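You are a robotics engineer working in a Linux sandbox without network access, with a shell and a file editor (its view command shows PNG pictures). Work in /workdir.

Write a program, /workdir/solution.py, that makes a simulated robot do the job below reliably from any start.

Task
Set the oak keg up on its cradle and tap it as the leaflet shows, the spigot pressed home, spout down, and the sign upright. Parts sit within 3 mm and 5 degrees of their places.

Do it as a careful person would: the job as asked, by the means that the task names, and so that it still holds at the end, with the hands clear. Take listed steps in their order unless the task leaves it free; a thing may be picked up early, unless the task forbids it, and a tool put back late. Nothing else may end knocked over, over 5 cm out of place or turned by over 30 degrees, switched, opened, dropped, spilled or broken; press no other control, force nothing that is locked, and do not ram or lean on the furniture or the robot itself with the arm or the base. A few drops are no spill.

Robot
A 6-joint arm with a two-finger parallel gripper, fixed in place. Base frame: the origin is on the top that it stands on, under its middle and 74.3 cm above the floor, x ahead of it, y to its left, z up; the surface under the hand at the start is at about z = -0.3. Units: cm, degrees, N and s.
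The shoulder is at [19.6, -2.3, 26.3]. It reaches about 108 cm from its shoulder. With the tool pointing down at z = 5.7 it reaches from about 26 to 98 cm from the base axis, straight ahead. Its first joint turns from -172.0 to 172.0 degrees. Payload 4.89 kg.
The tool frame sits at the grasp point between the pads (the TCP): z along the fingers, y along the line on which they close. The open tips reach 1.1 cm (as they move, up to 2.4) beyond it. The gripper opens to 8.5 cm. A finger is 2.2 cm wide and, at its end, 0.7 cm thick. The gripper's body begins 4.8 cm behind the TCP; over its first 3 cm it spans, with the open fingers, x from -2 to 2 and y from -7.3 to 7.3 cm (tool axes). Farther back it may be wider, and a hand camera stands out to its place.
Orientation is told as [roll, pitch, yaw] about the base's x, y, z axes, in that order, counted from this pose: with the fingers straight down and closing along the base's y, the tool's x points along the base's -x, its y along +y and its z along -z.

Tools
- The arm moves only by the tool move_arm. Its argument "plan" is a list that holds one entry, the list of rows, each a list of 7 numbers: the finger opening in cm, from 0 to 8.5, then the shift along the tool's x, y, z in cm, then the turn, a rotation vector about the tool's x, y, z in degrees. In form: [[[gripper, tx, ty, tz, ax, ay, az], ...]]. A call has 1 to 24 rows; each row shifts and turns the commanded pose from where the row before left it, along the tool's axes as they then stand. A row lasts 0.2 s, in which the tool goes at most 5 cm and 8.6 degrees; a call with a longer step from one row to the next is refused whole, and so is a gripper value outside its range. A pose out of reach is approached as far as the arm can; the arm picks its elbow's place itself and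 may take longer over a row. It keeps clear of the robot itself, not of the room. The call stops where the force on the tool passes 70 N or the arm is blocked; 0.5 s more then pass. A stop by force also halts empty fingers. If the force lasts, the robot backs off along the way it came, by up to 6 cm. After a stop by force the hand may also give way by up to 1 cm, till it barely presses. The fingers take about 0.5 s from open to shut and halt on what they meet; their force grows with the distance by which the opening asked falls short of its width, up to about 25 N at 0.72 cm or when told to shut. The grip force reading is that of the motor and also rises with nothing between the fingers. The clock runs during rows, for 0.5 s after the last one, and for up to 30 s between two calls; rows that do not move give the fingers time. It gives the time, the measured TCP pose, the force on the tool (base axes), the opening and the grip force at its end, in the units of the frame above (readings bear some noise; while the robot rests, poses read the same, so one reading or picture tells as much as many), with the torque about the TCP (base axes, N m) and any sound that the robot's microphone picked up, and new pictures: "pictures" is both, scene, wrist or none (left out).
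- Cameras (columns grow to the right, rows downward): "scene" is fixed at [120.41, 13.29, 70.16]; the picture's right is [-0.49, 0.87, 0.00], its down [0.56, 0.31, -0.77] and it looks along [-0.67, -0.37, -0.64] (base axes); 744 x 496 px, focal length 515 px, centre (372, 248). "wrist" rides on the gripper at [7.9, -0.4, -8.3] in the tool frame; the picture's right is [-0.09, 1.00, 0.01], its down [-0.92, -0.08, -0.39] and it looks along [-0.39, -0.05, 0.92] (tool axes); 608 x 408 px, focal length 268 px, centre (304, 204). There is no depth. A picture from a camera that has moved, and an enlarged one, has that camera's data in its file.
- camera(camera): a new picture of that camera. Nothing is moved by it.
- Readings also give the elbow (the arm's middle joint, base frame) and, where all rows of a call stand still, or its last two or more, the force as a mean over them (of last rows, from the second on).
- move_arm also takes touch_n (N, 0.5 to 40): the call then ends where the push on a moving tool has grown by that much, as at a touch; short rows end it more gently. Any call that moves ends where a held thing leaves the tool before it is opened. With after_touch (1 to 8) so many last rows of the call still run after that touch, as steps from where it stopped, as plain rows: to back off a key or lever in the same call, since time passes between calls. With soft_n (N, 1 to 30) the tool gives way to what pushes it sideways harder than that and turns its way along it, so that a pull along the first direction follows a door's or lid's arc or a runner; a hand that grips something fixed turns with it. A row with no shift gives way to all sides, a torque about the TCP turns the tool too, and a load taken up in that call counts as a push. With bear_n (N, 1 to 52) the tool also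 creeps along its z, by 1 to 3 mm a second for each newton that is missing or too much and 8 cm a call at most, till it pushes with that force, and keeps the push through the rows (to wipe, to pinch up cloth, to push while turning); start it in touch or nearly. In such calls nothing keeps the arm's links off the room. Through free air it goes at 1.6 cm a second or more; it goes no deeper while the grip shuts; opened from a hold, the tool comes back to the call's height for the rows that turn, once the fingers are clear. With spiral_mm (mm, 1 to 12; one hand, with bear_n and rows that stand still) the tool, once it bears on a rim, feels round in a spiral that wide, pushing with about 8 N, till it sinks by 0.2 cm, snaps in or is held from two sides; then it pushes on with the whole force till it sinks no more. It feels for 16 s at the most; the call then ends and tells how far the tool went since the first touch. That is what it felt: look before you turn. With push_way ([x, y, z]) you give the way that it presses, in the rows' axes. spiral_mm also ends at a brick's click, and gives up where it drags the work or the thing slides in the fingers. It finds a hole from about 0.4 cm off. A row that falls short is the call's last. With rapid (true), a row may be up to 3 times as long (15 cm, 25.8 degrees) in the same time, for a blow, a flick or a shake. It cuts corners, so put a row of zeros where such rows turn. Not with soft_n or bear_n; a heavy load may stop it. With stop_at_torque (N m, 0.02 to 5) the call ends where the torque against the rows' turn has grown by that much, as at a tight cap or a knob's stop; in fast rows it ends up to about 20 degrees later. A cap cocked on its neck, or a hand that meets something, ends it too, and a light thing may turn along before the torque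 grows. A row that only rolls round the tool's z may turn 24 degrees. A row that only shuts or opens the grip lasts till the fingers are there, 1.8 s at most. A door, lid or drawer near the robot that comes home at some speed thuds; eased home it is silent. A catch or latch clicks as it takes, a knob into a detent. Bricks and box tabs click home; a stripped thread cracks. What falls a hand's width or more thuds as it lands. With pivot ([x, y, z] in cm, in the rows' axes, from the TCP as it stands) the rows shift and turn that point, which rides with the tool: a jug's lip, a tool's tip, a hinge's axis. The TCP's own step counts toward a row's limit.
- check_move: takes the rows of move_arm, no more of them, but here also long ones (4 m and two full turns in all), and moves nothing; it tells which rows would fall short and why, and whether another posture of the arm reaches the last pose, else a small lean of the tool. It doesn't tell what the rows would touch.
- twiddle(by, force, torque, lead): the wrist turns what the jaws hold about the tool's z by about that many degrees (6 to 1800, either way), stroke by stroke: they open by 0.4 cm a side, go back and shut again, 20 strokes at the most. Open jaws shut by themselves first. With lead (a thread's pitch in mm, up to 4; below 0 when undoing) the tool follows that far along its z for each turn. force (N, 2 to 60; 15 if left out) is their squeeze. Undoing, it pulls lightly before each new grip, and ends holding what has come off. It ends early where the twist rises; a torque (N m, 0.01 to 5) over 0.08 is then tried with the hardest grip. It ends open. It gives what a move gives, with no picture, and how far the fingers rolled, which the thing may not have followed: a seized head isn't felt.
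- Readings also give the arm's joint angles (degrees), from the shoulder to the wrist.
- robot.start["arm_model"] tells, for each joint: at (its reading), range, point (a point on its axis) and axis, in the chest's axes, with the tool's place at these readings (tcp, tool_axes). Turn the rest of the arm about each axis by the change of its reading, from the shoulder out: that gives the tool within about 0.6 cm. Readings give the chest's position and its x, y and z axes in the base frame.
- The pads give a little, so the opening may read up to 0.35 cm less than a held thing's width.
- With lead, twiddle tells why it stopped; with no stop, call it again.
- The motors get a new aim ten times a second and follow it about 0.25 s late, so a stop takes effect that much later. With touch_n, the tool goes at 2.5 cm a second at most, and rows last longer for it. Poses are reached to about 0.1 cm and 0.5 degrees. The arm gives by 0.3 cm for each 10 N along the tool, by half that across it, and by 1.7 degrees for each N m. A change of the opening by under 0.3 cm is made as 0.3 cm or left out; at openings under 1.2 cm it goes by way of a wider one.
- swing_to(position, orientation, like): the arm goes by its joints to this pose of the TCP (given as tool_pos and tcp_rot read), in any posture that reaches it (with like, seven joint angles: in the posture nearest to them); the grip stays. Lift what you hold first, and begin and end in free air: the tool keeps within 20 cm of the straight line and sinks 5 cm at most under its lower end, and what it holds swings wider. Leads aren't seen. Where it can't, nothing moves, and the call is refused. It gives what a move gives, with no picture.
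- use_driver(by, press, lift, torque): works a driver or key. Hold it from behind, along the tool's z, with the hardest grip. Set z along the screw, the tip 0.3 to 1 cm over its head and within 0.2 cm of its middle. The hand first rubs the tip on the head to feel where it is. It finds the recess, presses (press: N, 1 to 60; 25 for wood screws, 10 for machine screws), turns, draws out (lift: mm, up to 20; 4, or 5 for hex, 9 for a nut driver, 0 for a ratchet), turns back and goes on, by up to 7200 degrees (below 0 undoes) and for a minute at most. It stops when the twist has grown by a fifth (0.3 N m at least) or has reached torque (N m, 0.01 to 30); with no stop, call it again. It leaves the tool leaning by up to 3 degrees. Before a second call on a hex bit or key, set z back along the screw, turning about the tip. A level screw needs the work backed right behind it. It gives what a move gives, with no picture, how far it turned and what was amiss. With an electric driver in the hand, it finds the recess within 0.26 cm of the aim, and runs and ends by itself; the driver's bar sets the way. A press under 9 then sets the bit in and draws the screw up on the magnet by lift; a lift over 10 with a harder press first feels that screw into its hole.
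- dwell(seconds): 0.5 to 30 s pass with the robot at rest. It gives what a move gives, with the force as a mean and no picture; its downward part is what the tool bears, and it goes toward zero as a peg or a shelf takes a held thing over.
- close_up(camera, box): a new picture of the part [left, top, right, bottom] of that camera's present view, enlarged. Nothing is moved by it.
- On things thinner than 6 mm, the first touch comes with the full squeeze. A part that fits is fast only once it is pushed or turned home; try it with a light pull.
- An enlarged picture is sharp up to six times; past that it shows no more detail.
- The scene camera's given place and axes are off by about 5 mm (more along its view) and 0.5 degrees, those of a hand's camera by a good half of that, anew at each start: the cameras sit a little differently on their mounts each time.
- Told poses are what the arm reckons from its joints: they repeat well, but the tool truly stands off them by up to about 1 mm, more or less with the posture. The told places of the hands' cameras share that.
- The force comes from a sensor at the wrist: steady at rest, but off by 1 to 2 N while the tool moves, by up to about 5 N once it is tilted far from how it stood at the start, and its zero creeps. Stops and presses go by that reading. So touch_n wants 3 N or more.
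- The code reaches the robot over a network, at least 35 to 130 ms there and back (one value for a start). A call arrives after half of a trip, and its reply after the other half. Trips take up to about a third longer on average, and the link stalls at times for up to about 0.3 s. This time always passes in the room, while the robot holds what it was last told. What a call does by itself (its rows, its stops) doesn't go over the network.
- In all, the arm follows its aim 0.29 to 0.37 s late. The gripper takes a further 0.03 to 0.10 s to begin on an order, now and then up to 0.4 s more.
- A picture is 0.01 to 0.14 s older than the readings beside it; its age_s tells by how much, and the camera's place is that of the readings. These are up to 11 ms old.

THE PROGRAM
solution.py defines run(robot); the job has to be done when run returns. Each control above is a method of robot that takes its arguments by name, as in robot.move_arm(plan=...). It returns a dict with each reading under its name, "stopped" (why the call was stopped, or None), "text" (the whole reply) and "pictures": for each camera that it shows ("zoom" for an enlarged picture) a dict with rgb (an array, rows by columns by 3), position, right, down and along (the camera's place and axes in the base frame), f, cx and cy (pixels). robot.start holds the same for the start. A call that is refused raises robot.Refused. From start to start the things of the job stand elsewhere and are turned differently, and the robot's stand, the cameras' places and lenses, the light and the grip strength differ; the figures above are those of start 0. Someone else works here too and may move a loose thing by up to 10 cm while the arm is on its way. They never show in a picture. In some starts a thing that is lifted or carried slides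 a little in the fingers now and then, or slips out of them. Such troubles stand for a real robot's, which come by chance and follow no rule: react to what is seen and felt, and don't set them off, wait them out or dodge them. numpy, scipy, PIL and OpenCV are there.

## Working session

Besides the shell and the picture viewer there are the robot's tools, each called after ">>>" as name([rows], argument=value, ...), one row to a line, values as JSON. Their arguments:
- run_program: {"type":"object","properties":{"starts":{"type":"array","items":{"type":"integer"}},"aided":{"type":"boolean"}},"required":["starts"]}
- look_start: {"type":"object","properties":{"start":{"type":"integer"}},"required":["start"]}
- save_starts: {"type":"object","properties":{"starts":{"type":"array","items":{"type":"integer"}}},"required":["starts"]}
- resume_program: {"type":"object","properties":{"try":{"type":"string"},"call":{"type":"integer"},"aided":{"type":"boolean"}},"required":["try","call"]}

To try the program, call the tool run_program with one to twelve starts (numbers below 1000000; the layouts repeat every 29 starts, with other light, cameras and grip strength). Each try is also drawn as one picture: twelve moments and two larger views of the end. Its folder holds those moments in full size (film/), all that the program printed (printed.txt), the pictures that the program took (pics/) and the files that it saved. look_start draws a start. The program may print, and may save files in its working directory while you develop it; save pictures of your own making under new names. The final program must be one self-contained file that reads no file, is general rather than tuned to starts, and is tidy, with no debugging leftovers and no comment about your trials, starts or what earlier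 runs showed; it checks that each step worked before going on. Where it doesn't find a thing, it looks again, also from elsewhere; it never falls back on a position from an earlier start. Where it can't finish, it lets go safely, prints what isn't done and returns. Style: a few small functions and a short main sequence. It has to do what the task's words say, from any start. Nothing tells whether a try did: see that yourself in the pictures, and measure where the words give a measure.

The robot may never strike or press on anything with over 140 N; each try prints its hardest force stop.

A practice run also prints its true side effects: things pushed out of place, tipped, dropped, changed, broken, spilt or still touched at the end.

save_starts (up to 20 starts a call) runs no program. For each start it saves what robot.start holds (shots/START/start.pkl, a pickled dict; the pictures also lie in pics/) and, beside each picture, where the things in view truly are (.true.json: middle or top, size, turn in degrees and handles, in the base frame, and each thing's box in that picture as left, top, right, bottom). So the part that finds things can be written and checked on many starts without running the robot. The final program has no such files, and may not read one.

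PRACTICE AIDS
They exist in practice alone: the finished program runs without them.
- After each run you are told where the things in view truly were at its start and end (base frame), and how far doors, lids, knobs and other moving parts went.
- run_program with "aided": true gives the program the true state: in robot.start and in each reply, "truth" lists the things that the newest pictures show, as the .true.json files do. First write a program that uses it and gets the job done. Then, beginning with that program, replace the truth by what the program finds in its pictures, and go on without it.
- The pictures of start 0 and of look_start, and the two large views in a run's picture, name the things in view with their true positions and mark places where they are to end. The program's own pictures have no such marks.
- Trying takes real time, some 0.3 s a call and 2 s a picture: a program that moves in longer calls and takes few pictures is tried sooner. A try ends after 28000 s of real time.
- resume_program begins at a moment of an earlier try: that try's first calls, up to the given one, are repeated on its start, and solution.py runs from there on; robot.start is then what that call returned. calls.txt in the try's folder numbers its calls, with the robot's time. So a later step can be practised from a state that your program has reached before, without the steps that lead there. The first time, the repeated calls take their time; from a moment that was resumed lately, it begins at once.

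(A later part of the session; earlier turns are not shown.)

>>> run_program(starts=[14,7,18,19,3,10], aided=true)

```text
start 14: the program ran to its end; ended at 1399 s after 932 calls; force stops 0; side effects: none; picture: runs/030_start14/film.png
truly, at the start (base frame, cm): cradle rail middle [39.4, -14.3, 1.1], turned -105.0 degrees; cradle saddle middle [30.7, -7.0, 1.8], turned -158.0 degrees; cradle rail middle [23.8, -49.5, 1.1], turned 61.0 degrees; cradle saddle middle [15.4, -26.1, 1.8], turned 3.0 degrees; small oak keg middle [78.0, -22.6, 7.0], turned 178.0 degrees; spigot handle middle [36.0, -27.2, 1.1], turned 97.0 degrees; wooden bung middle [65.8, -31.4, 0.4], turned 124.0 degrees; vent peg middle [30.1, -37.4, 0.8], turned 31.0 degrees; copper drip dish middle [101.4, -30.6, 0.3], turned -97.0 degrees; chalk sign middle [14.1, -30.7, 2.2], turned 178.0 degrees; wooden spigot middle [35.9, -35.7, 2.2], turned 178.0 degrees
truly, at the end (base frame, cm): cradle rail middle [57.4, -23.1, 1.9], turned -92.0 degrees; cradle saddle middle [52.9, -27.5, 3.8], turned -2.0 degrees; cradle rail middle [48.5, -22.9, 1.9], turned 88.0 degrees; cradle saddle middle [53.2, -18.5, 3.8], turned -2.0 degrees; small oak keg middle [53.0, -23.0, 10.9], turned 178.0 degrees; spigot handle middle [53.3, -11.9, 8.8], turned 178.0 degrees; wooden bung middle [53.1, -23.1, 18.4], turned -153.0 degrees; vent peg middle [53.1, -23.1, 19.8], turned 40.0 degrees; copper drip dish middle [53.4, -11.7, 1.1], turned 178.0 degrees; chalk sign middle [46.7, -10.1, 2.6], turned 178.0 degrees; wooden spigot middle [53.3, -14.2, 6.5], turned 178.0 degrees
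the saddle has slipped out
the spigot has slipped out
the sign has slipped out
the fingers did not get the sign
there is no way to put the sign there
The keg is set up and tapped.
real 1344 s, robot 1069 s, cpu 218

start 7: the program ran to its end; ended at 924 s after 660 calls; force stops 0; side effects: none; picture: runs/030_start7/film.png
truly, at the start (base frame, cm): cradle rail middle [29.4, -33.0, 1.2], turned -10.0 degrees; cradle saddle middle [52.7, -13.6, 1.8], turned -161.0 degrees; cradle rail middle [32.2, -13.6, 1.2], turned -169.0 degrees; cradle saddle middle [20.1, -59.2, 1.8], turned 159.0 degrees; small oak keg middle [74.1, -36.0, 6.8], turned 175.0 degrees; spigot handle middle [26.1, -53.6, 1.2], turned 57.0 degrees; wooden bung middle [60.1, -47.6, 0.5], turned 97.0 degrees; vent peg middle [6.5, -35.7, 0.9], turned 52.0 degrees; copper drip dish middle [75.5, -17.3, 0.4], turned -75.0 degrees; chalk sign middle [10.0, -40.3, 2.2], turned 175.0 degrees; wooden spigot middle [31.1, -46.4, 2.2], turned 175.0 degrees
truly, at the end (base frame, cm): cradle rail middle [45.0, -34.3, 1.9], turned -95.0 degrees; cradle saddle middle [49.5, -30.5, 3.7], turned 175.0 degrees; cradle rail middle [53.3, -35.0, 1.9], turned -95.0 degrees; cradle saddle middle [48.7, -38.9, 3.7], turned -5.0 degrees; small oak keg middle [74.8, -42.0, 5.6], turned -112.0 degrees; spigot handle middle [26.1, -53.6, 1.2], turned 57.0 degrees; wooden bung middle [60.1, -47.6, 0.5], turned 97.0 degrees; vent peg middle [6.5, -35.7, 0.9], turned 52.0 degrees; copper drip dish middle [50.1, -24.2, 1.2], turned -132.0 degrees; chalk sign middle [10.0, -40.3, 2.2], turned 175.0 degrees; wooden spigot middle [31.1, -46.4, 2.2], turned 175.0 degrees; keg leaflet middle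 [52.9, -63.4, 12.2], turned 167.0 degrees
the arm was stopped: left
the dish has slipped out
the keg has slipped out
the keg was not found
Not fitted: keg, spigot, handle, bung, peg, sign
real 834 s, robot 605 s, cpu 171

start 18: the program ran to its end; ended at 787 s after 530 calls; force stops 0; side effects: none; picture: runs/030_start18/film.png
truly, at the start (base frame, cm): cradle rail middle [16.5, -61.9, 1.8], turned -157.0 degrees; cradle saddle middle [36.6, -18.2, 2.5], turned 160.0 degrees; cradle rail middle [23.6, -36.4, 1.8], turned 97.0 degrees; cradle saddle middle [12.5, -31.0, 2.5], turned -12.0 degrees; small oak keg middle [68.6, -40.8, 7.7], turned 174.0 degrees; spigot handle middle [-2.4, -30.3, 1.9], turned 109.0 degrees; wooden bung middle [60.4, -29.2, 1.1], turned 168.0 degrees; vent peg middle [16.8, -19.7, 1.5], turned -114.0 degrees; copper drip dish middle [83.2, -21.6, 1.0], turned -54.0 degrees; chalk sign middle [4.4, -44.1, 2.9], turned 174.0 degrees; wooden spigot middle [25.7, -50.7, 2.9], turned 174.0 degrees; keg leaflet middle [55.3, -62.9, 12.4], turned 176.0 degrees
truly, at the end (base frame, cm): cradle rail middle [39.3, -38.8, 2.6], turned -96.0 degrees; cradle saddle middle [44.2, -34.9, 4.5], turned -6.0 degrees; cradle rail middle [48.0, -39.8, 2.6], turned 84.0 degrees; cradle saddle middle [43.3, -43.6, 4.5], turned 174.0 degrees; small oak keg middle [43.7, -39.2, 11.6], turned 174.0 degrees; spigot handle middle [-2.4, -30.3, 1.9], turned 109.0 degrees; wooden bung middle [60.4, -29.2, 1.1], turned 168.0 degrees; vent peg middle [16.8, -19.7, 1.5], turned -114.0 degrees; copper drip dish middle [44.9, -28.4, 1.8], turned 3.0 degrees; chalk sign middle [4.4, -44.1, 2.9], turned 174.0 degrees; wooden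 spigot middle [44.7, -30.5, 7.1], turned 174.0 degrees; keg leaflet middle [55.3, -62.9, 12.4], turned 176.0 degrees
the saddle has slipped out
there is no way to the handle
there is no way to the handle
there is no way to the handle
there is no way to the handle
there is no way to the handle
there is no way to the handle
there is no way to the handle
there is no way to the handle
there is no way to the handle
there is no way to the handle
there is no way to the handle
there is no way to the handle
the handle could not be fitted
Not fitted: handle, bung, peg, sign
real 682 s, robot 494 s, cpu 122

start 19: the program ran to its end; ended at 616 s after 389 calls; force stops 0; side effects: none; picture: runs/030_start19/film.png
truly, at the start (base frame, cm): cradle rail middle [28.6, -33.4, 1.8], turned -100.0 degrees; cradle saddle middle [6.2, -56.3, 2.5], turned 16.0 degrees; cradle rail middle [25.1, -26.9, 1.8], turned -111.0 degrees; cradle saddle middle [22.2, -59.3, 2.5], turned -79.0 degrees; small oak keg middle [73.0, -35.4, 7.5], turned 176.0 degrees; spigot handle middle [9.7, -32.9, 1.9], turned -148.0 degrees; wooden bung middle [73.4, -50.4, 1.2], turned -108.0 degrees; vent peg middle [34.4, -18.4, 1.5], turned 39.0 degrees; copper drip dish middle [84.0, -25.3, 1.1], turned 100.0 degrees; chalk sign middle [8.9, -41.1, 2.9], turned 176.0 degrees; wooden spigot middle [30.2, -46.7, 2.9], turned 176.0 degrees
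truly, at the end (base frame, cm): cradle rail middle [43.7, -34.3, 2.6], turned -94.0 degrees; cradle saddle middle [48.3, -30.4, 4.4], turned -4.0 degrees; cradle rail middle [52.2, -34.9, 2.6], turned 86.0 degrees; cradle saddle middle [47.6, -38.8, 4.4], turned 176.0 degrees; small oak keg middle [63.6, -28.2, 6.4], turned -179.0 degrees; wooden bung middle [73.4, -50.4, 1.2], turned -108.0 degrees; vent peg middle [34.4, -18.4, 1.5], turned 39.0 degrees; copper drip dish middle [48.7, -24.2, 1.8], turned 4.0 degrees; wooden spigot middle [30.2, -46.7, 2.9], turned 176.0 degrees
the keg has slipped out
no grip takes the keg to its place
Not fitted: keg, spigot, handle, bung, peg, sign
real 495 s, robot 350 s, cpu 99

start 3: the program ran to its end; ended at 1098 s after 729 calls; force stops 0; side effects: none; picture: runs/030_start3/film.png
truly, at the start (base frame, cm): cradle rail middle [7.5, 54.0, 1.6], turned -96.0 degrees; cradle saddle middle [13.2, 20.4, 2.3], turned 71.0 degrees; cradle rail middle [50.9, 12.6, 1.6], turned 124.0 degrees; cradle saddle middle [23.5, -3.0, 2.3], turned 136.0 degrees; small oak keg middle [21.7, 71.4, 7.3], turned -83.0 degrees; spigot handle middle [26.3, 11.6, 1.6], turned 61.0 degrees; wooden bung middle [37.3, 96.2, 0.9], turned -30.0 degrees; vent peg middle [31.5, 34.3, 1.3], turned 126.0 degrees; copper drip dish middle [5.0, 66.3, 0.8], turned 128.0 degrees; chalk sign middle [39.0, 9.5, 2.7], turned -83.0 degrees; wooden spigot middle [40.6, 31.4, 2.7], turned -83.0 degrees; keg leaflet middle [55.8, 43.6, 12.6], turned -74.0 degrees
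truly, at the end (base frame, cm): cradle rail middle [26.0, 42.5, 2.3], turned -173.0 degrees; cradle saddle middle [21.3, 46.2, 4.1], turned 97.0 degrees; cradle rail middle [25.0, 50.8, 2.3], turned -173.0 degrees; cradle saddle middle [29.7, 47.1, 4.1], turned -83.0 degrees; small oak keg middle [25.6, 46.7, 10.9], turned -84.0 degrees; spigot handle middle [15.1, 45.6, 8.9], turned -83.0 degrees; wooden bung middle [25.6, 46.7, 18.0], turned 106.0 degrees; vent peg middle [25.6, 46.8, 19.3], turned 80.0 degrees; copper drip dish middle [15.1, 45.5, 1.6], turned 74.0 degrees; chalk sign middle [14.3, 39.0, 3.0], turned -83.0 degrees; wooden spigot middle [17.2, 45.8, 6.7], turned -84.0 degrees
the saddle has slipped out
the keg has slipped out
the fingers did not get the keg
the peg has slipped out
The keg is set up and tapped.
real 1109 s, robot 921 s, cpu 128

start 10: the program ran to its end; ended at 1218 s after 791 calls; force stops 0; side effects: none; picture: runs/030_start10/film.png
truly, at the start (base frame, cm): cradle rail middle [98.5, -7.7, 1.6], turned 5.0 degrees; cradle saddle middle [61.8, -39.4, 2.3], turned 91.0 degrees; cradle rail middle [78.0, -35.7, 1.6], turned -34.0 degrees; cradle saddle middle [106.0, -25.1, 2.3], turned 66.0 degrees; small oak keg middle [40.2, 7.9, 7.3], turned -41.0 degrees; spigot handle middle [87.1, -10.2, 1.6], turned 39.0 degrees; wooden bung middle [30.0, 17.9, 0.9], turned -124.0 degrees; vent peg middle [68.4, 2.3, 1.3], turned -78.0 degrees; copper drip dish middle [38.0, -13.0, 0.8], turned -98.0 degrees; chalk sign middle [95.0, -25.7, 2.7], turned -41.0 degrees; wooden spigot middle [81.2, -8.4, 2.7], turned -41.0 degrees; keg leaflet middle [74.1, 19.2, 12.5], turned -46.0 degrees
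truly, at the end (base frame, cm): cradle rail middle [62.9, -10.3, 2.3], turned 49.0 degrees; cradle saddle middle [62.6, -4.4, 4.1], turned -41.0 degrees; cradle rail middle [56.6, -4.8, 2.3], turned 49.0 degrees; cradle saddle middle [57.0, -10.8, 4.1], turned -41.0 degrees; small oak keg middle [59.6, -7.8, 11.0], turned -41.0 degrees; spigot handle middle [87.1, -10.2, 1.6], turned 39.0 degrees; wooden bung middle [30.0, 17.9, 0.9], turned -124.0 degrees; vent peg middle [68.4, 2.3, 1.3], turned -78.0 degrees; copper drip dish middle [52.9, -15.7, 1.6], turned -56.0 degrees; chalk sign middle [95.0, -25.7, 2.7], turned -41.0 degrees; wooden spigot middle [81.2, -8.4, 2.7], turned -41.0 degrees; keg leaflet middle [74.1, 19.2, 12.5], turned -46.0 degrees
the rail has slipped out
the dish has slipped out
the keg has slipped out
the keg was not found
Not fitted: keg, spigot, handle, bung, peg, sign
real 1082 s, robot 785 s, cpu 232
```

```bash
cd /workdir && ls && wc -l src/*.py && cat dev/cfg.json && cat build.sh && cat P L S
```

```text
L
P
S
build.sh
dev
pics
runs
shots
solution.py
src
src_v1
src_v2
src_v3
src_v4
start0
tmp
  234 src/10_geometry.py
  159 src/20_kit.py
  147 src/30_arm_model.py
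  295 src/40_vision.py
   95 src/50_arm.py
  143 src/60_bench.py
  338 src/70_finding.py
  165 src/75_planning.py
  243 src/80_handling.py
  106 src/90_main.py
 1925 total
{"patch":"/workdir/dev/p_slips.py","most":1700}
#!/bin/bash
# build.sh: dev build with recorder;  build.sh final: clean build
cd /workdir; cat src/*.py > dev/sol.py
if [ "$1" = final ]; then grep -v "print('DBG" dev/sol.py > solution.py; else cat dev/sol.py dev/tail_rec.py > solution.py; fi
python3 -c "import ast;ast.parse(open('/workdir/solution.py').read())"
#!/bin/bash
OMP_NUM_THREADS=1 PYTHONPATH=$PYTHONPATH:/workdir/dev exec timeout ${T:-560} python3 "$@"
#!/bin/bash
# L [run-glob]: show a log (default newest)
d=$(ls -dt /workdir/runs/${1:-}* | head -1); sed 's/DBG //; s/  */ /g; s/\[ /[/g; s/ \]/]/g' $d/log.txt | cut -c1-${W:-140}
#!/bin/bash
# S runprefix: short summary of each log
for d in $(ls -d /workdir/runs/${1}*); do echo "## $(basename $d)"; python3 - $d <<'P'
import sys,re
out=[]; fs=[]; hs=[]
for l in open(sys.argv[1]+'/log.txt'):
    l=re.sub(r'  +',' ',l.rstrip()).replace('[ ','[').replace(' ]',']'); m=re.match(r'\[(\d+)\] (.*)',l)
    if not m: out.append(l[:150]); continue
    n,t=m.groups()
    if t.startswith('DBG found'): w=re.match(r'DBG found (\w+) \[(\S+).*?\] (\S+)',t); fs.append(f'{w[1][:3]}{w[3][1:]}')
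    elif t.startswith('DBG tumbled'): fs.append('t'+t.split()[3][1:])
    elif t.startswith('DBG opening'): fs.append('o'+t.split()[2][1:4])
    elif t.startswith('DBG hold'): hs.append(float(t.split()[-2]))
    elif t.startswith('DBG ===='): w=t.split(); out.append(f'{n}:{w[2]}' + (t[t.index('['):] if '[' in t and float(w[3][1:])<2 else ''))
    elif t.startswith('DBG final'):
        v=list(map(float,t[t.index('[')+1:t.index(']')].split()))
        if v[0]>0.15 or v[2]>2.5 or 'False' in t: out.append(t[4:])
    elif 'JAM' in t: out.append('J')
    elif t.startswith('DBG spiral'): out.append('spiral')
    elif t.startswith('DBG pull'): out.append('pull'+t[8:14])
    elif 'SOUND' in t: out.append('<'+t.split(': ')[1]+'>')
    elif 'STOP' in t:
        if 'sank' not in t: out.append(f'\n  {n} '+t[:70])
    elif not t.startswith('DBG'): out.append(f'\n  {n} '+t[:150])
print(' '.join(fs),'| hold min',min(hs,default=0)); print(' '.join(out))
P
done
```

```bash
cd /workdir && cat src/30_arm_model.py src/60_bench.py
```

```text
# ---------------------------------------------------------------- the robot's build

DOWN = turn(y=180)                                  # the tool at roll, pitch and yaw 0
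SHOULDER = np.array([6.0, 0.0, 26.3])               # where the first two axes cross
UPPER_ARM, FOREARM, WRIST_SIDE, WRIST_LENGTH, HAND_LENGTH = 42.5, 39.2, 13.4, 10.0, 24.18
HAND_CAMERA = (7.9, 0, -8.3)
JOINT_LIMITS = np.array([[-165, 165], [-90, 108], [7, 160], [-44, 268], [15, 165], [-171, 171]])
EXITS = [(0, 0, 0), (0, 0, 5), (0, 0, 10), (0, 0, 17), (0, 0, 26), (8, 0, 8), (-8, 0, 8), (14, 0, 20), (-14, 0, 20),
         (12, 0, 2), (0, -10, 0), (0, 10, 0)]       # straight moves with which a swing may begin: outward, aside, up


def tip_reach(opening):
    """How far the finger tips stand out beyond the TCP."""
    return np.sqrt(5.75 ** 2 - (opening / 2 - 0.57) ** 2) - 3.3


@lru_cache(maxsize=None)
def hand_shape(opening):
    """The gripper and its camera in the tool frame; the two pads come first."""
    half, tip = opening / 2, tip_reach(opening)

    def link(width, *corners):
        return Shape([np.array([(x, y, z) for y, z in corners for x in (-width, width)])])

    pad = block((-1.1, 1.1), (half, half + 0.75), (tip - 3.75, tip))
    finger = (block((-0.75, 0.75), (half + 0.7, half + 1.4), (tip - 3.8, tip - 0.5))
              + block((-1.4, 1.4), (half + 0.1, half + 1.5), (tip - 5.2, tip - 3.75))
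              + link(1.9, (half + 0.15, tip - 4.4), (half + 1.4, tip - 4.9), (2.0, -8.2), (0.7, -7.6))
              + link(0.8, (half + 1.4, tip - 3.8), (half + 3.2, tip - 4.4), (5.9 + 0.35 * half, tip - 8.8),
                     (5.6 + 0.25 * half, tip - 10.2), (3.0, -9.0)))
    body = (link(1.8, (-1.8, -4.8), (1.8, -4.8), (4.2, -8), (-4.2, -8), (4, -10), (-4, -10))
            + Shape(lathe((3.9, -20), (3.9, -10)).solids)
            + block((-5.5, -3), (-1.8, 1.8), (-12.1, -8.2))
            + block((3.5, 10.3), (-2.3, 2.3), (-12.4, -7.9)))
    return pad + pad.moved(turn(z=180)) + finger + finger.moved(turn(z=180)) + body


MOUNTING = (block((-13.5, 14.2), (-22, 14.5), (5.2, 10.3)) + Shape(lathe((10, -1.5), (10, 6)).solids)
            + block((-11.5, -5.5), (-20, -14), (10, 120)))          # the robot's plate, its foot and its pole
TRUNK = Shape(lathe((7.5, 10), (7.5, 33)).solids).moved(shift(*SHOULDER[:2]))


def tool_at(joints):
    swing, upper, elbow, bend, side, roll = joints
    wrist = turn(z=swing) @ turn(y=upper) @ shift(z=UPPER_ARM) @ turn(y=elbow) @ shift(0, WRIST_SIDE, FOREARM)
    return (shift(*SHOULDER) @ wrist @ turn(y=-bend) @ shift(WRIST_LENGTH) @ turn(x=90 - side) @ DOWN
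            @ turn(z=roll) @ shift(z=HAND_LENGTH))


def joints_for(tool, posture=1):
    """The joint angles, elbow up, for a tool pose; in posture -1 the wrist is turned over."""
    wrist = tool[:3, 3] - HAND_LENGTH * tool[:3, 2] - SHOULDER
    out = np.hypot(*wrist[:2])
    if out < WRIST_SIDE + 1:
        return np.zeros(6)
    swing = heading(wrist) - np.degrees(np.arcsin(WRIST_SIDE / out))
    axes = turn(z=-swing) @ tool @ DOWN
    pitch = np.arctan2(axes[0, 2], axes[2, 2]) + np.pi * (posture < 0)
    side, roll = posture * np.arccos(np.clip(-axes[1, 2], -1, 1)), np.arctan2(-posture * axes[1, 0], posture * axes[1, 1])
    x, z = np.sqrt(out ** 2 - WRIST_SIDE ** 2) - WRIST_LENGTH * np.cos(pitch), wrist[2] + WRIST_LENGTH * np.sin(pitch)
    elbow = np.arccos(np.clip((x * x + z * z - UPPER_ARM ** 2 - FOREARM ** 2) / (2 * UPPER_ARM * FOREARM), -1, 1))
    upper = np.arctan2(x, z) - np.arctan2(FOREARM * np.sin(elbow), UPPER_ARM + FOREARM * np.cos(elbow))
    return np.array([swing, *np.degrees([upper, elbow, upper + elbow - pitch, side, roll])])


def leeway(joints):
    """How far each joint keeps from its limits; below 0 for a pose out of reach."""
    joints = np.r_[joints[:4], abs(joints[4]), joints[5]]
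    return np.minimum(joints - JOINT_LIMITS[:, 0], JOINT_LIMITS[:, 1] - joints)


def link_points(joints):
    """Points along the middle of the upper arm, of the forearm and of the wrist."""
    shoulder = shift(*SHOULDER) @ turn(z=joints[0]) @ turn(y=joints[1])
    elbow = shoulder @ shift(z=UPPER_ARM) @ turn(y=joints[2])
    wrist = elbow @ shift(z=FOREARM) @ turn(y=-joints[3])
    bends = [(0, y, 0) for y in (0, 4, 8)] + [(x, WRIST_SIDE, 0) for x in (-1.5, 2, 6)]
    return (apply(shoulder, np.linspace([0, 13.8, 0], [0, 13.8, UPPER_ARM], 12)),
            apply(elbow, np.linspace([0, 0.7, 0], [0, 0.7, FOREARM], 12)),
            np.r_[apply(wrist, bends), apply(tool_at(joints), [(0, 0, z) for z in (-26, -22)])])


def arm_shape(joints):
    """The arm's links, roughly."""
    cube = grid(*[(-4.5, 4.5)] * 3).reshape(-1, 1, 3)
    return sum((Shape([(points + cube).reshape(-1, 3)]) for points in link_points(joints)), TRUNK)


def clearance(joints, opening, obstacles, load=None, most=3.0):
    """How far the robot, and the points of a load in its tool frame, keep from the obstacles; below 0 out of reach."""
    tool = tool_at(joints)
    hand = apply(tool, hand_shape(round(opening, 1)).skin)
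    points = hand if load is None else np.r_[hand, apply(tool, load)]
    upper_arm, forearm, wrist = link_points(joints)

    def apart(a, b):
        return norm(a[:, None] - b, axis=2).min()

    return min(obstacles.gap(points, most), obstacles.gap(np.r_[forearm, wrist], most + 5) - 5,
               MOUNTING.gap(upper_arm, most + 6) - 6, TRUNK.gap(points, most), TRUNK.gap(wrist, most + 5) - 5,
               apart(upper_arm, points[::20]) - 8, apart(upper_arm, wrist) - 10,
               2.5 * (apart(forearm, points[::20]) - 4.5), 2 + 0.6 * np.delete(leeway(joints), 4).min())


def straight(a, b, step=3.0, turn_step=6.0):
    """Poses along the straight way from a to b, without a."""
    way = offset(a, b)
    count = int(max(norm(way[:3]) / step, norm(way[3:]) / turn_step)) + 1
    return [a @ nudge(way * i / count) for i in range(1, count + 1)]


def swung(first, last):
    """Joint angles that turn evenly from the first to the last, starting and ending gently."""
    coarse = [tool_at(joints) for joints in np.linspace(first, last, 9)]
    steps = np.array([offset(p, q) for p, q in zip(coarse, coarse[1:])])
    count = int(8 * max(norm(steps[:, :3], axis=1).max() / 4.2, norm(steps[:, 3:], axis=1).max() / 7.5)) + 1
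    shares = np.cumsum([0.33, 0.67] + [1] * max(count - 2, 0) + [0.67, 0.33])
    return [first + (last - first) * share / shares[-1] for share in shares]


def routes(first, last, room):
    """Ways from the first joint angles to the last, first those on which room(joints) stays most ample."""
    ends = [(tool_at(joints)[:3, 3], max(room(joints), least) - 0.1) for joints, least in ((first, -1), (last, -0.1))]

    def clear(way):
        return all(room(joints) >= min(ample, *(need + 0.15 * norm(tool_at(joints)[:3, 3] - end) for end, need in ends))
                   for joints in way)

    def exits(joints):
        pose = tool_at(joints)
        outward = turn(z=heading(pose[:3, 3] - SHOULDER))
        ways = [(up + 1.5 * np.hypot(out, aside), straight(pose, shift(*apply(outward, [out, aside, up])) @ pose))
                for out, aside, up in EXITS]
        ways = [(cost, [joints_for(one, np.sign(joints[4])) for one in poses]) for cost, poses in ways]
        return [(cost, way) for cost, way in ways if clear(way)]

    for ample in 2.5, 1.2, 0.5:
        pairs = sorted(itertools.product(exits(first), exits(last)), key=lambda pair: pair[0][0] + pair[1][0])
        for detour in [None] + list(itertools.product((15, -10), (100, 70), (0, -90, 90))):
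            for (_, out), (_, back) in pairs[::len(pairs) // 5 + 1 if detour else 1]:
                middle = (out[-1] + back[-1]) / 2
                by = [np.r_[middle[0], detour[:2], middle[3:5], detour[2]]] if detour else []
                swing = [joints for a, b in itertools.pairwise([out[-1], *by, back[-1]]) for joints in swung(a, b)]
                if clear(swing[::5]) and clear(swing):
                    yield out + out[-1:] + swing + back[-1:] + back[::-1] + [last]


# ---------------------------------------------------------------- knowing the bench

UP = np.array([0.0, 0.0, 1.0])
RESTING = [0.3, 0.3, 0.1, 1, 1, 4]          # spreads for a thing on a known level surface,
FREE = [0.3, 0.3, 0.3, 3, 3, 3]             # for one that may lie any way,
UNMOVED = [0.2, 0.2, 0.03, 0.3, 0.3, 2]     # for one that has been measured,
FITTED = [0.1, 0.1, 0.05, 1, 1, 1]          # for one that sits in its place,
IN_HAND = [0.1, 0.04, 0.1, 0.7, 2, 0.7]     # and, in the axes of the tool, for one between the pads
TIGHT = 20                                  # the push beyond which a fit counts as tight
HOVER = 2.2                                 # how far before its place a carried thing halts
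TALLEST = 27                                # the height of the leaflet on its easel
BENCH_HALF, WALL_Y = (64, 42), 39           # the bench round the board, and where the wall's sills begin


def slanted(azimuth, slant):
    return (turn(z=azimuth) @ turn(y=slant))[:3, 2]


class Bench:
    """Where everything is, and moves of the arm among it."""

    def __init__(self, robot):
        self.arm = Arm(robot)
        self.things, self.held, self.hold, self.held_width = [], None, None, 0
        self.scale = 0.965          # the kit's size against its models
        self.scene_doubt = 1.0      # how far off the scene camera's views may be
        self.headroom = 0           # how tall the things may be that are not yet found

    @property
    def board(self):
        return self.things[0]

    @property
    def top(self):
        """The frame on the bench's top under the board."""
        return self.on_board(z=-BOARD_THICKNESS)

    @property
    def level(self):
        return self.board.pose[2, 3] - BOARD_THICKNESS * self.scale if self.things else 0

    def on_board(self, x=0.0, y=0.0, z=0.0):
        return self.board.pose @ scaled(shift(x, y, z), self.scale)

    def spot(self, pose, *how):
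        """The place for a thing at a fixed pose, reached from above."""
        return Place(self.board, inv(self.board.pose) @ pose, *how)

    def named(self, name):
        return [thing for thing in self.things if thing.name == name]

    def holder_seats(self, thing):
        """The thing's pose in its holder, if it has one."""
        name, seat = KINDS[thing.name].holder or (None, None)
        return [holder.pose @ scaled(seat, self.scale) for holder in self.named(name) if holder.known]

    def riders(self, base):
        """The things that are fitted on a part, and those on them."""
        on_it = [thing for thing in self.things if thing.fitted and thing.place.base is base and base.grips]
        return [one for thing in on_it for one in [thing] + self.riders(thing)]

    def over_board(self, thing):
        return self.board.body.gap(thing.body.corners * [1, 1, 0] + self.board.middle * UP, 1) < 0

    def loose(self):
        return [thing for thing in self.things if thing.grips and thing.known and not thing.fitted]

    def bodies(self, *but):
        """The things that stand about; one that is missed counts where it was till it has been sought."""
        but += self.held, *self.riders(self.held)
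        there = [thing for thing in self.things if thing.pose is not None and not thing.sought and thing not in but]
        return sum((thing.body for thing in there), MOUNTING)

    def obstacles(self, *but):
        top = block((-200, 200), (-200, 200), (-10, self.headroom))
        if not self.things:
            return MOUNTING + top
        return self.bodies(*but) + (top + block((-200, 200), (WALL_Y, 200), (0, 150))).moved(self.top)

    def room(self):
        """A function that tells the clearance of the robot and of what it holds; low over the bench it counts less."""
        obstacles = self.obstacles()
        load = apply(self.hold, self.held.shape.skin) if self.held else np.array([[0, 0, 2.0]])
        opening = self.arm.width if self.held else max(self.arm.width, self.arm.opening)
        return lambda joints: min(clearance(joints, opening, obstacles, load),
                                  1.2 + 0.18 * (apply(tool_at(joints), load)[:, 2].min() - self.level))

    def travel(self, tool, posture=1, tries=3):
        """Go to a tool pose by a clear way, halting where the wrist has to have turned over; tell whether it got there."""
        arm = self.arm
        turning = posture * arm.joints[4] < 0
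        for way in itertools.islice(routes(arm.joints, joints_for(tool, posture), self.room()), 5):
            poses = [tool_at(joints) for joints in way if not turning or posture * joints[4] < 20]
            if arm.allows(poses):
                stopped = arm.follow(poses)
                self.check_hold()
                if stopped:
                    raise Trouble(f'the arm was stopped: {stopped}')
                return not turning or tries > 0 and self.travel(tool, posture, tries - 1)
        return False

    def keep_above(self, headroom):
        """Rise over things up to that height, wherever they may be, and stay there from now on."""
        rise = self.level + headroom + 6 - self.arm.aim[2, 3]
        if rise > 0 and not self.travel(shift(z=rise) @ self.arm.aim):
            self.face(55 * slanted(heading(self.arm.aim[:3, 3]), 90), distance=headroom + 18)
        self.headroom = headroom

    def lose_held(self):
        """Count the held thing as lost: where it was taken, if the hand is still there, or else under the hand."""
        thing, self.held = self.held, None
        held = self.arm.tool @ self.hold
        below = shift(*held[:2, 3], self.level) @ thing.rests[0]
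        fall = np.eye(4) if norm((held - thing.pose)[:2, 3]) < 2 else below @ inv(thing.pose)
        for one in self.riders(thing) + [thing]:
            one.pose, one.known, one.fitted = fall @ one.pose, False, False

    def check_hold(self):
        """Notice when the fingers have closed further than the held thing lets them."""
        thing = self.held
        if thing and self.arm.width < self.held_width - 0.45:
            self.lose_held()
            raise Trouble(f'the {thing.name} has slipped out')

    def face(self, point, side=UP, distance=25.0, roll=None, screen=Shape()):
        """Bring the hand camera to where it sees the point from about that side; tell whether it got there."""
        now, options = self.arm.joints, []
        leans = [(0, 0)] + [(azimuth, lean) for lean in (18, 36, 54) for azimuth in range(0, 360, 30)]
        for (azimuth, lean), yaw, aside in itertools.product(leans, range(0, 360, 30), (4, 20)):
            tool = turn(*np.cross(UP, slanted(azimuth, 90)) * lean) @ turn(z=yaw) @ DOWN
            sight = (tool @ turn(y=-aside))[:3, 2]
            for far in (1, 1.3) if angle(-sight, side) < 45 else ():
                pose = shift(*(point - far * distance * sight - apply(tool, self.arm.lens[:3, 3]))) @ tool
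                joints = joints_for(pose)
                if leeway(joints).min() > 0:
                    cost = angle(-sight, side) + 0.15 * lean + 50 * (far - 1) + 0.08 * np.abs(joints - now).sum()
                    options.append((cost + (0 if roll is None else 0.4 * abs(joints[5] - roll)), pose))
        room = self.room()
        poses = (pose for _, pose in sorted(options, key=lambda option: option[0])
                 if not screen.hides((pose @ self.arm.lens)[:3, 3], point[None])[0] and room(joints_for(pose)) > 2)
        return any(self.travel(pose) for pose in itertools.islice(poses, 8))
```

```bash
cd /workdir && cat src/75_planning.py src/80_handling.py
```

```text
# ---------------------------------------------------------------- choosing grips

@dataclass(eq=False)
class Hold:
    """A thing's pose in the tool frame, by one of its grips."""
    pose: np.ndarray
    grip: Grip
    cost: float


@dataclass
class Stance:
    """How the hand stands at a thing, where it waits open before or after, and where it holds the thing clear."""
    tool: np.ndarray
    posture: int
    opening: float
    away: np.ndarray
    hover: np.ndarray
    cost: float


@lru_cache(maxsize=None)
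def holds(thing):
    """All ways to hold a thing, the best first: in the middle of the pads, by their ends, or by their corners."""
    found = []
    for grip, lean, flip in itertools.product(thing.grips, range(-170, 181, 10), (0, 180) if thing.repeat == 360 else (0,)):
        facing = grip.frame @ turn(z=flip) @ DOWN @ turn(y=lean)
        slant = min(180 - tilt(facing), 70)
        end_on = max(30 - angle(facing[:3, :3] @ HAND_CAMERA, UP), 0)       # the camera should see the thing's foot
        for aside, depth, cost in [(0, grip.depth, 0), (0, 0.35, 20), (0, 0.15, 45), (-0.7, 0.38, 35), (0.7, 0.38, 35),
                                   (-0.9, 0.1, 70), (0.9, 0.1, 70)]:
            tool = facing @ shift(aside, 0, depth - tip_reach(grip.width))
            found.append(Hold(inv(tool), grip, grip.cost + cost + 0.3 * slant + 0.01 * slant ** 2 + 2 * end_on))
    return sorted(found, key=lambda hold: hold.cost)


@lru_cache(maxsize=None)
def only_pads_touch(thing, hold):
    hand, skin = hand_shape(round(hold.grip.width + 0.25, 1)), apply(hold.pose, thing.shape.skin)
    return hand.gap(skin, 1) > 0.05 and hand.gap(skin * [1, 0, 1] - [0, 0, 0.5], 1) > 0.05


def strain(tool, posture):
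    """What it costs to be near the joints' limits; infinite beyond them."""
    free = leeway(joints_for(tool, posture))
    return 2 * np.maximum(15 - free, 0).sum() + 60 * (posture < 0) if free.min() > 0 else np.inf


def stance(tool, posture, width, place, obstacles, least):
    """The stance for a tool pose at a place, or None where there is no room."""
    def room(pose, opening, most=3.0):
        return clearance(joints_for(pose, posture), opening, obstacles, most=most)

    shut = room(tool, width, 0.7)
    outs = [aside * np.cross(UP, place.way) - (place.entry + HOVER) * place.way for aside in (0, 4, -4) if shut > least]
    hover = next((shift(*out) @ tool for out in outs if room(shift(*out) @ tool, width, 0.7) > least), None)
    for spare in (2.0, 1.2, 0.7) if hover is not None else ():
        opening = min(width + spare, 8.5)
        there = min(shut, room(tool, opening, 0.7))
        for back in (-tool[:3, 2], UP, 0.6 * (UP - tool[:3, 2])) if there > least else ():
            away = shift(*5 * back) @ tool
            if all(room(pose, opening, 0.7) > min(there, 0.6) - 0.05 for pose in straight(tool, away, 1.3)):
                cost = strain(tool, posture) + 10 * (2 - spare) + 20 * (0.7 - there) + 5 * (3 - room(away, opening))
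                return Stance(tool, posture, opening, away, hover, cost)
    return None


def stance_at(bench, thing, place, hold, width, obstacles, least=0.07):
    """The best stance for a thing that is held so at a place, or None."""
    tools = thing.likenesses(place.goal) @ inv(hold)
    lowest = (tools[:, 2, :3] @ hand_shape(round(width, 1)).corners.T).min(1) + tools[:, 2, 3] - bench.level
    postures = (1, -1) if norm(place.goal[:2, 3] - SHOULDER[:2]) < 40 else (1,)
    options = itertools.product(tools[(tools[:, 2, 2] < 0.1) & (lowest > least)], postures)
    best = None
    for tool, posture in sorted(options, key=lambda option: strain(*option)):
        if strain(tool, posture) + 3 < (best.cost if best else np.inf):
            found = stance(tool, posture, width, place, obstacles, least)
            best = found if found and (not best or found.cost < best.cost) else best
    return best


def righting(thing):
    """The moves that roll a fallen keg upright on the bench; the fingers cannot hold it out sideways."""
    if thing.name != 'keg' or tilt(thing.pose) < 25:
        return []
    spot = shift(*thing.middle[:2], thing.body.corners[:, 2].min())
    axis = slanted(heading(thing.pose[:3, 2]) - 90, 90)
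    return [spot @ thing.resting(turn(*axis * by) @ scaled(thing.pose, 0)) @ inv(thing.pose)
            for by in np.linspace(0, tilt(thing.pose), 24)]


def stops(bench, thing):
    """Places to put a thing down meanwhile: in its holder, or any way up on the roomiest spot near by."""
    others = bench.bodies(thing) + block((-11, 11), (-22, 10), (0, 15)).moved(bench.top)

    def merit(spot):
        reach = norm(spot[:2] - SHOULDER[:2])
        room = others.gap(spot + np.outer([0.2, 6, 12], UP), 16)
        return room - 0.06 * norm(spot - thing.middle) - 0.5 * max(abs(reach - 60) - 12, 0)

    spots = grid(np.arange(-48, 49, 3), np.arange(-18, 19, 3), [0]).reshape(-1, 3)
    spot = bench.top @ shift(*max(spots, key=lambda spot: merit(apply(bench.top, spot))))
    holder = [] if thing.home is None else [bench.spot(thing.home, 1.6, 6)]
    return holder + [bench.spot(spot @ turn(z=yaw) @ rest) for rest in thing.rests[not KINDS[thing.name].stands:]
                     for yaw in range(0, (thing.repeat or 1) if abs(rest[2, 2]) > 0.99 else 360, 90)]


class Planner:
    """Chooses how to take one thing from where it lies to a place."""

    def __init__(self, bench, thing):
        self.bench, self.thing, self.stances = bench, thing, {}
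        self.obstacles = bench.obstacles(thing, *bench.riders(thing))
        self.riders = sum((rider.body for rider in bench.riders(thing)), Shape())
        self.here, self.righting = bench.spot(thing.pose, 1), righting(thing)[::-3]

    def stance(self, place, hold):
        if (id(place), hold) not in self.stances:
            obstacles = self.obstacles + self.riders if place is self.here else self.obstacles
            found = stance_at(self.bench, self.thing, place, hold.pose, hold.grip.width, obstacles)
            far = place is self.here and norm(self.thing.middle[:2] - SHOULDER[:2]) > 85
            self.stances[id(place), hold] = found or far and self.twisted_stance(hold)
        return self.stances[id(place), hold]

    def twisted_stance(self, hold):
        """A stance at a thing that cannot be reached squarely: the closing fingers turn it on the bench."""
        thing = self.thing
        pivot = shift(*(thing.pose @ hold.grip.frame)[:3, 3])
        for twist in 15, -15, 25, -25, 35, -35:
            place = self.bench.spot(pivot @ turn(z=twist) @ inv(pivot) @ thing.pose, 1)
            found = stance_at(self.bench, thing, place, hold.pose, min(hold.grip.width + 4, 8), self.obstacles + thing.body)
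            if found and self.bench.bodies(thing).gap(apply(place.goal, thing.shape.skin), 1) > 0.5:
                found.cost += 20 + 2 * abs(twist)
                return found
        return None

    def suits(self, hold, *places):
        places = sorted(places, key=lambda place: abs(place.goal[2, 2]))        # lying things leave the fewest choices
        if not only_pads_touch(self.thing, hold) or not all(self.stance(place, hold) for place in places):
            return False
        takes = [self.stance(place, hold) for place in places if place is self.here]
        return all(clearance(joints_for(roll @ take.tool, take.posture), hold.grip.width, self.obstacles) > 0
                   for take in takes for roll in self.righting)

    def shared_hold(self, a, b):
        """The best hold that suits both places, or None."""
        best, least = None, np.inf
        for hold in holds(self.thing):
            if hold.cost + 10 < least and self.suits(hold, a, b):
                cost = hold.cost + self.stance(a, hold).cost + self.stance(b, hold).cost
                best, least = (hold, cost) if cost < least else (best, least)
        return best

    def next_move(self, places):
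        """The hold, the stance to take it, and one of the places or else a stop on the way there; or None."""
        meanwhile = stops(self.bench, self.thing)
        for _ in range(4) if self.shared_hold(self.here, self.here) else ():
            for place in places:
                hold = self.shared_hold(self.here, place)
                if hold:
                    return hold, self.stance(self.here, hold), place
            places = [stop for stop in meanwhile if any(self.shared_hold(place, stop) for place in places)]
        return None


# ---------------------------------------------------------------- handling things

def notice_moved(bench, view, thing):
    """Mark the loose things round a thing that the view should show and doesn't."""
    for other in bench.loose():
        screen = bench.bodies(other)
        if 0 < norm(other.middle - thing.middle) < 22 and view.sees(other.body.corners, screen).mean() > 0.7:
            other.known = fit_pose(other.shape, [view], other.pose, RESTING, 0.3, screen)[1] > 0.3 / max(thing.tries, 1) ** 0.5
            print('DBG   neighbour', other.name, round(fit_pose(other.shape, [view], other.pose, RESTING, 0.3, screen)[1], 2))
            if not other.known:
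                raise Trouble(f'the {other.name} is not where it was')


def grasp(bench, thing, hold, take):
    """Shut the fingers on a thing, after a last look at it from close by."""
    arm, planned = bench.arm, thing.pose
    arm.opening = take.opening
    if not bench.travel(take.away, take.posture):
        raise Trouble(f'there is no way to the {thing.name}')
    notice_moved(bench, arm.look(), thing)
    pose, agreed = refit(thing.shape, [arm.look(thing.body.corners)], planned, UNMOVED, bench.bodies(thing))
    print('DBG before', thing.name, offset(planned, pose).round(2), round(agreed, 2), 'lean', round(180 - tilt(take.tool)), 'cost', round(hold.cost), round(take.cost))
    if agreed < DOUBTFUL or norm(apply(pose - planned, thing.shape.corners), axis=1).max() > 0.5:
        thing.pose, thing.known = pose if agreed > SURE else planned, False
        raise Trouble(f'the {thing.name} is not where it was')
    tool = pose @ inv(planned) @ take.tool
    touched = arm.slide_to(tool, 0.5, touch_n=5)
    if not touched or norm((tool - arm.tool)[:3, 3]) < 0.25:
        arm.set_opening(0)
    print('DBG grip', arm.width, round(hold.grip.width, 2), arm.force, touched)
    if abs(arm.width - hold.grip.width) > 0.35:
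        arm.set_opening(take.opening)
        arm.slide_to(take.away, 1.5)
        thing.known = False
        raise Trouble(f'the fingers did not get the {thing.name}')
    held = inv(arm.tool) @ tool @ hold.pose
    bench.held, bench.hold, bench.held_width = thing, shift(y=-(held @ hold.grip.frame)[1, 3]) @ held, arm.width


def measure_hold(bench, view):
    """Correct how the thing sits in the hand, by the hand camera's view and one from the scene camera;
    tell whether they show it there."""
    thing, tool, screen = bench.held, bench.arm.tool, bench.bodies()
    guess = tool @ bench.hold
    from_afar = bench.arm.look(apply(guess, thing.shape.corners), 'scene')
    from_afar.doubt = bench.scene_doubt
    pose, both = refit(thing.shape, [view, from_afar], guess, IN_HAND, screen, tool)
    before, after = (agreement(thing.shape, [view], [one], screen) for one in (guess, pose))
    print('DBG hold', (offset(guess, pose)).round(2), round(before, 2), round(both, 2), round(after, 2))
    if (pose - guess)[2, 3] > 0.15 and after < before + 0.08:       # nothing slides upward by itself
        return before > DOUBTFUL
    if max(both, after) > DOUBTFUL:
        bench.hold = inv(tool) @ pose
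    return max(both, after) > DOUBTFUL


def let_down(bench):
    """Lower the held thing onto whatever is under it, let go and draw back."""
    arm = bench.arm
    arm.slide_to(shift(z=bench.level - arm.aim[2, 3]) @ arm.aim, 0.3, touch_n=4)
    arm.set_opening(arm.width + 1.5)
    bench.lose_held()
    arm.slide_to(arm.aim @ shift(z=-5), 0.5, touch_n=6)


def work_loose(bench):
    """Begin to lift a thing with a round shank, and twist it to and fro for as long as it sticks."""
    arm, pivot = bench.arm, shift(*bench.held.middle)
    zero = arm.feel()
    for _ in range(8):
        if all((zero - arm.feel(0.22 * UP))[2] < 7 for _ in range(2)):
            return
        print('DBG stuck', arm.force - zero)
        arm.follow([pivot @ turn(z=25 * np.sin(a)) @ inv(pivot) @ arm.aim for a in np.linspace(0, 2 * np.pi, 22)])
        bench.check_hold()


def lift(bench):
    arm, thing = bench.arm, bench.held
    if thing.name in ('handle', 'peg'):
        work_loose(bench)
    arm.follow([roll @ arm.aim for roll in righting(thing)])
    arm.slide_to(shift(z=1 + HOVER) @ arm.aim, 0.7)
    bench.check_hold()
    if not measure_hold(bench, arm.look(apply(arm.tool @ bench.hold, thing.shape.corners))):
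        let_down(bench)
        raise Trouble(f'the {thing.name} did not sit in the hand as it should')


def carry(bench, place):
    """Bring the held thing close to a place; return the stance there, or None where there is no way."""
    there = stance_at(bench, bench.held, place, bench.hold, bench.arm.width, bench.obstacles(), -0.1)
    return there if there and bench.travel(there.hover, there.posture) else None


def line_up(bench, place, gap):
    """See the held thing and its place in one picture, and bring it to the gap before the place; return the goal."""
    arm, thing, base = bench.arm, bench.held, place.base
    view = arm.look(np.r_[apply(arm.tool @ bench.hold, thing.shape.corners), apply(place.goal, thing.shape.corners)])
    if not measure_hold(bench, view):
        raise Trouble(f'the {thing.name} does not sit in the hand as it should')
    screen = bench.bodies(base) + thing.shape.moved(arm.tool @ bench.hold)
    mark = place.mark.moved(scale=bench.scale) if place.mark else base.shape
    pose, agreed = fit_pose(mark, [view], base.pose, [0.06, 0.06, 0.05, 0.1, 0.1, 0.2], 0.2, screen)
    print('DBG base', offset(base.pose, pose).round(2), round(agreed, 2))
    goal = thing.likeness(pose @ place.seat, arm.tool @ bench.hold)
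    if clearance(joints_for(goal @ inv(bench.hold), np.sign(arm.joints[4])), arm.width, bench.obstacles()) < -0.25:
        raise Trouble(f'the {thing.name} has slid too far in the fingers')
    tool = shift(*-(place.entry + gap) * place.way) @ goal @ inv(bench.hold)
    if not arm.slide_to(tool, 0.5, touch_n=4) and gap < 0.5:
        arm.settle_at(tool)
    bench.check_hold()
    print('DBG over', offset(goal, arm.tool @ bench.hold).round(2), arm.force)
    return goal


def missing(bench, place, goal):
    """How far the held thing has yet to go in."""
    return (goal - bench.arm.tool @ bench.hold)[:3, 3] @ place.way


def lower_in(bench, place, goal, zero):
    """Lower the thing till it touches, and feel round for the opening if that is early; tell whether it is in."""
    arm = bench.arm
    for _ in range(2):
        if missing(bench, place, goal) > 0.12 and (zero - arm.force) @ place.way < 3:
            arm.slide_to(shift(*(missing(bench, place, goal) + 0.5) * place.way) @ arm.aim, 0.15, touch_n=4)
            print('DBG down', offset(goal, arm.tool @ bench.hold).round(2), arm.force)
    if 0.3 < missing(bench, place, goal) < place.entry + 0.35 and place.push:
        arm.follow([arm.aim] * 2, bear_n=place.push, spiral_mm=3, push_way=(place.way @ arm.aim[:3, :3]).tolist())
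        print('DBG spiral', offset(goal, arm.tool @ bench.hold).round(2), arm.force)
    return missing(bench, place, goal) < 0.35 or not place.entry


def feel_in(bench, place, goal, zero):
    """Enter in small steps, dodging the rim, till the thing snaps in or bears on its seat; tell whether it is in."""
    arm, way = bench.arm, place.way
    rim = place.entry - 0.15 if place.push > TIGHT else 0.35
    dodge, jams, arm.heard = [], 0, ''
    for _ in range(35):
        force = arm.feel(*dodge, 0.2 * way) - zero
        bench.check_hold()
        against, left = -force @ way, missing(bench, place, goal)
        aside = force + against * way
        jammed = against > 1.3 and left > rim
        jams += jammed
        print('DBG step', offset(goal, arm.tool @ bench.hold).round(2)[:3], (force @ goal[:3, :3]).round(1), 'JAM' * int(jammed))
        if 'snap' in arm.heard or against > place.push and not jammed or left < (-1.0 if place.mark else -0.4):
            return 'snap' in arm.heard or not place.mark
        if jams > 5:
            break
        dodge = [-0.2 * way, 0.07 * aside / norm(aside)] if jammed else []
    return False


def draw_keg_home(bench, place):
    """The push on the spigot slides the keg along its cradle: draw it back by the spigot."""
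    for _ in range(2):
        back = missing(bench, place, place.base.place.goal @ place.seat) - 0.05
        if back < -0.06:
            print('DBG pull', back)
            bench.arm.feel(back * place.way)


def insert(bench, place):
    """Set the held thing into its place, aiming anew where it does not go in."""
    arm, enter = bench.arm, lower_in if place.base is bench.board else feel_in
    for _ in range(3 if place.base is bench.board else 1):
        zero = arm.feel()
        line_up(bench, place, 0.7)
        clear = arm.aim
        entered = enter(bench, place, line_up(bench, place, 0.3), zero)
        bench.check_hold()
        if entered:
            return
        arm.slide_to(shift(*-1.5 * place.way) @ clear, 0.5)
    place.base.known = place.base is bench.board
    raise Trouble(f'the {bench.held.name} did not go in')


def release(bench, there):
    """Ease the push, let go and draw back."""
    arm, thing = bench.arm, bench.held
    if norm(arm.force) > 7:
        arm.follow([arm.tool] * 2)
    for one in bench.riders(thing) + [thing]:
        one.pose = arm.tool @ bench.hold @ inv(thing.pose) @ one.pose
    bench.held = None
    arm.set_opening(there.opening)
    arm.slide_to(arm.aim @ inv(there.tool) @ there.away, 1.5)


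def put(bench, places):
    """Carry the held thing to the first of the places that can be reached, set it in, and see how it sits."""
    thing, keg = bench.held, bench.named('keg')[0]
    for place in places:
        there = carry(bench, place)
        if there:
            insert(bench, place)
            if place.mark:
                draw_keg_home(bench, place)
            release(bench, there)
            inspect(bench, thing, bench.riders(thing) if place.base is bench.board else dict.fromkeys([keg, place.base]))
            print('DBG inspected', thing.name, offset(thing.likeness(place.goal, thing.pose), thing.pose).round(2))
            return
    raise Trouble(f'there is no way to put the {thing.name} there')


def free_hand(bench):
    """Put what is still in the hand on a free spot, or else straight down."""
    if bench.held:
        with suppress(Trouble):
            put(bench, stops(bench, bench.held))
    if bench.held:
        let_down(bench)


def press_home(bench, thing):
    """Press a tight part that has stuck short of its seat with the shut fingers."""
    arm = bench.arm
    on_top = shift(z=thing.shape.corners[:, 2].max() + tip_reach(0)) @ DOWN
    there = stance_at(bench, thing, Place(thing, np.eye(4)), inv(on_top), 0, bench.obstacles(thing))
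    arm.opening = 0
    if not there or not bench.travel(there.hover, there.posture):
        raise Trouble(f'there is no way to press the {thing.name}')
    arm.slide_to(there.tool, 0.3, touch_n=4)
    arm.follow([arm.aim] * 12, bear_n=48)
    arm.slide_to(there.away, 1.0)
    inspect(bench, thing, [thing.place.base])


def move(bench, thing, places):
    """Take a thing to one of the places or one stop nearer to them; tell whether there is a grip for that."""
    plan = Planner(bench, thing).next_move(places)
    if plan:
        hold, take, place = plan
        hold.cost += 15         # a further try will differ
        grasp(bench, thing, hold, take)
        lift(bench)
        put(bench, [place])
    return bool(plan)
```

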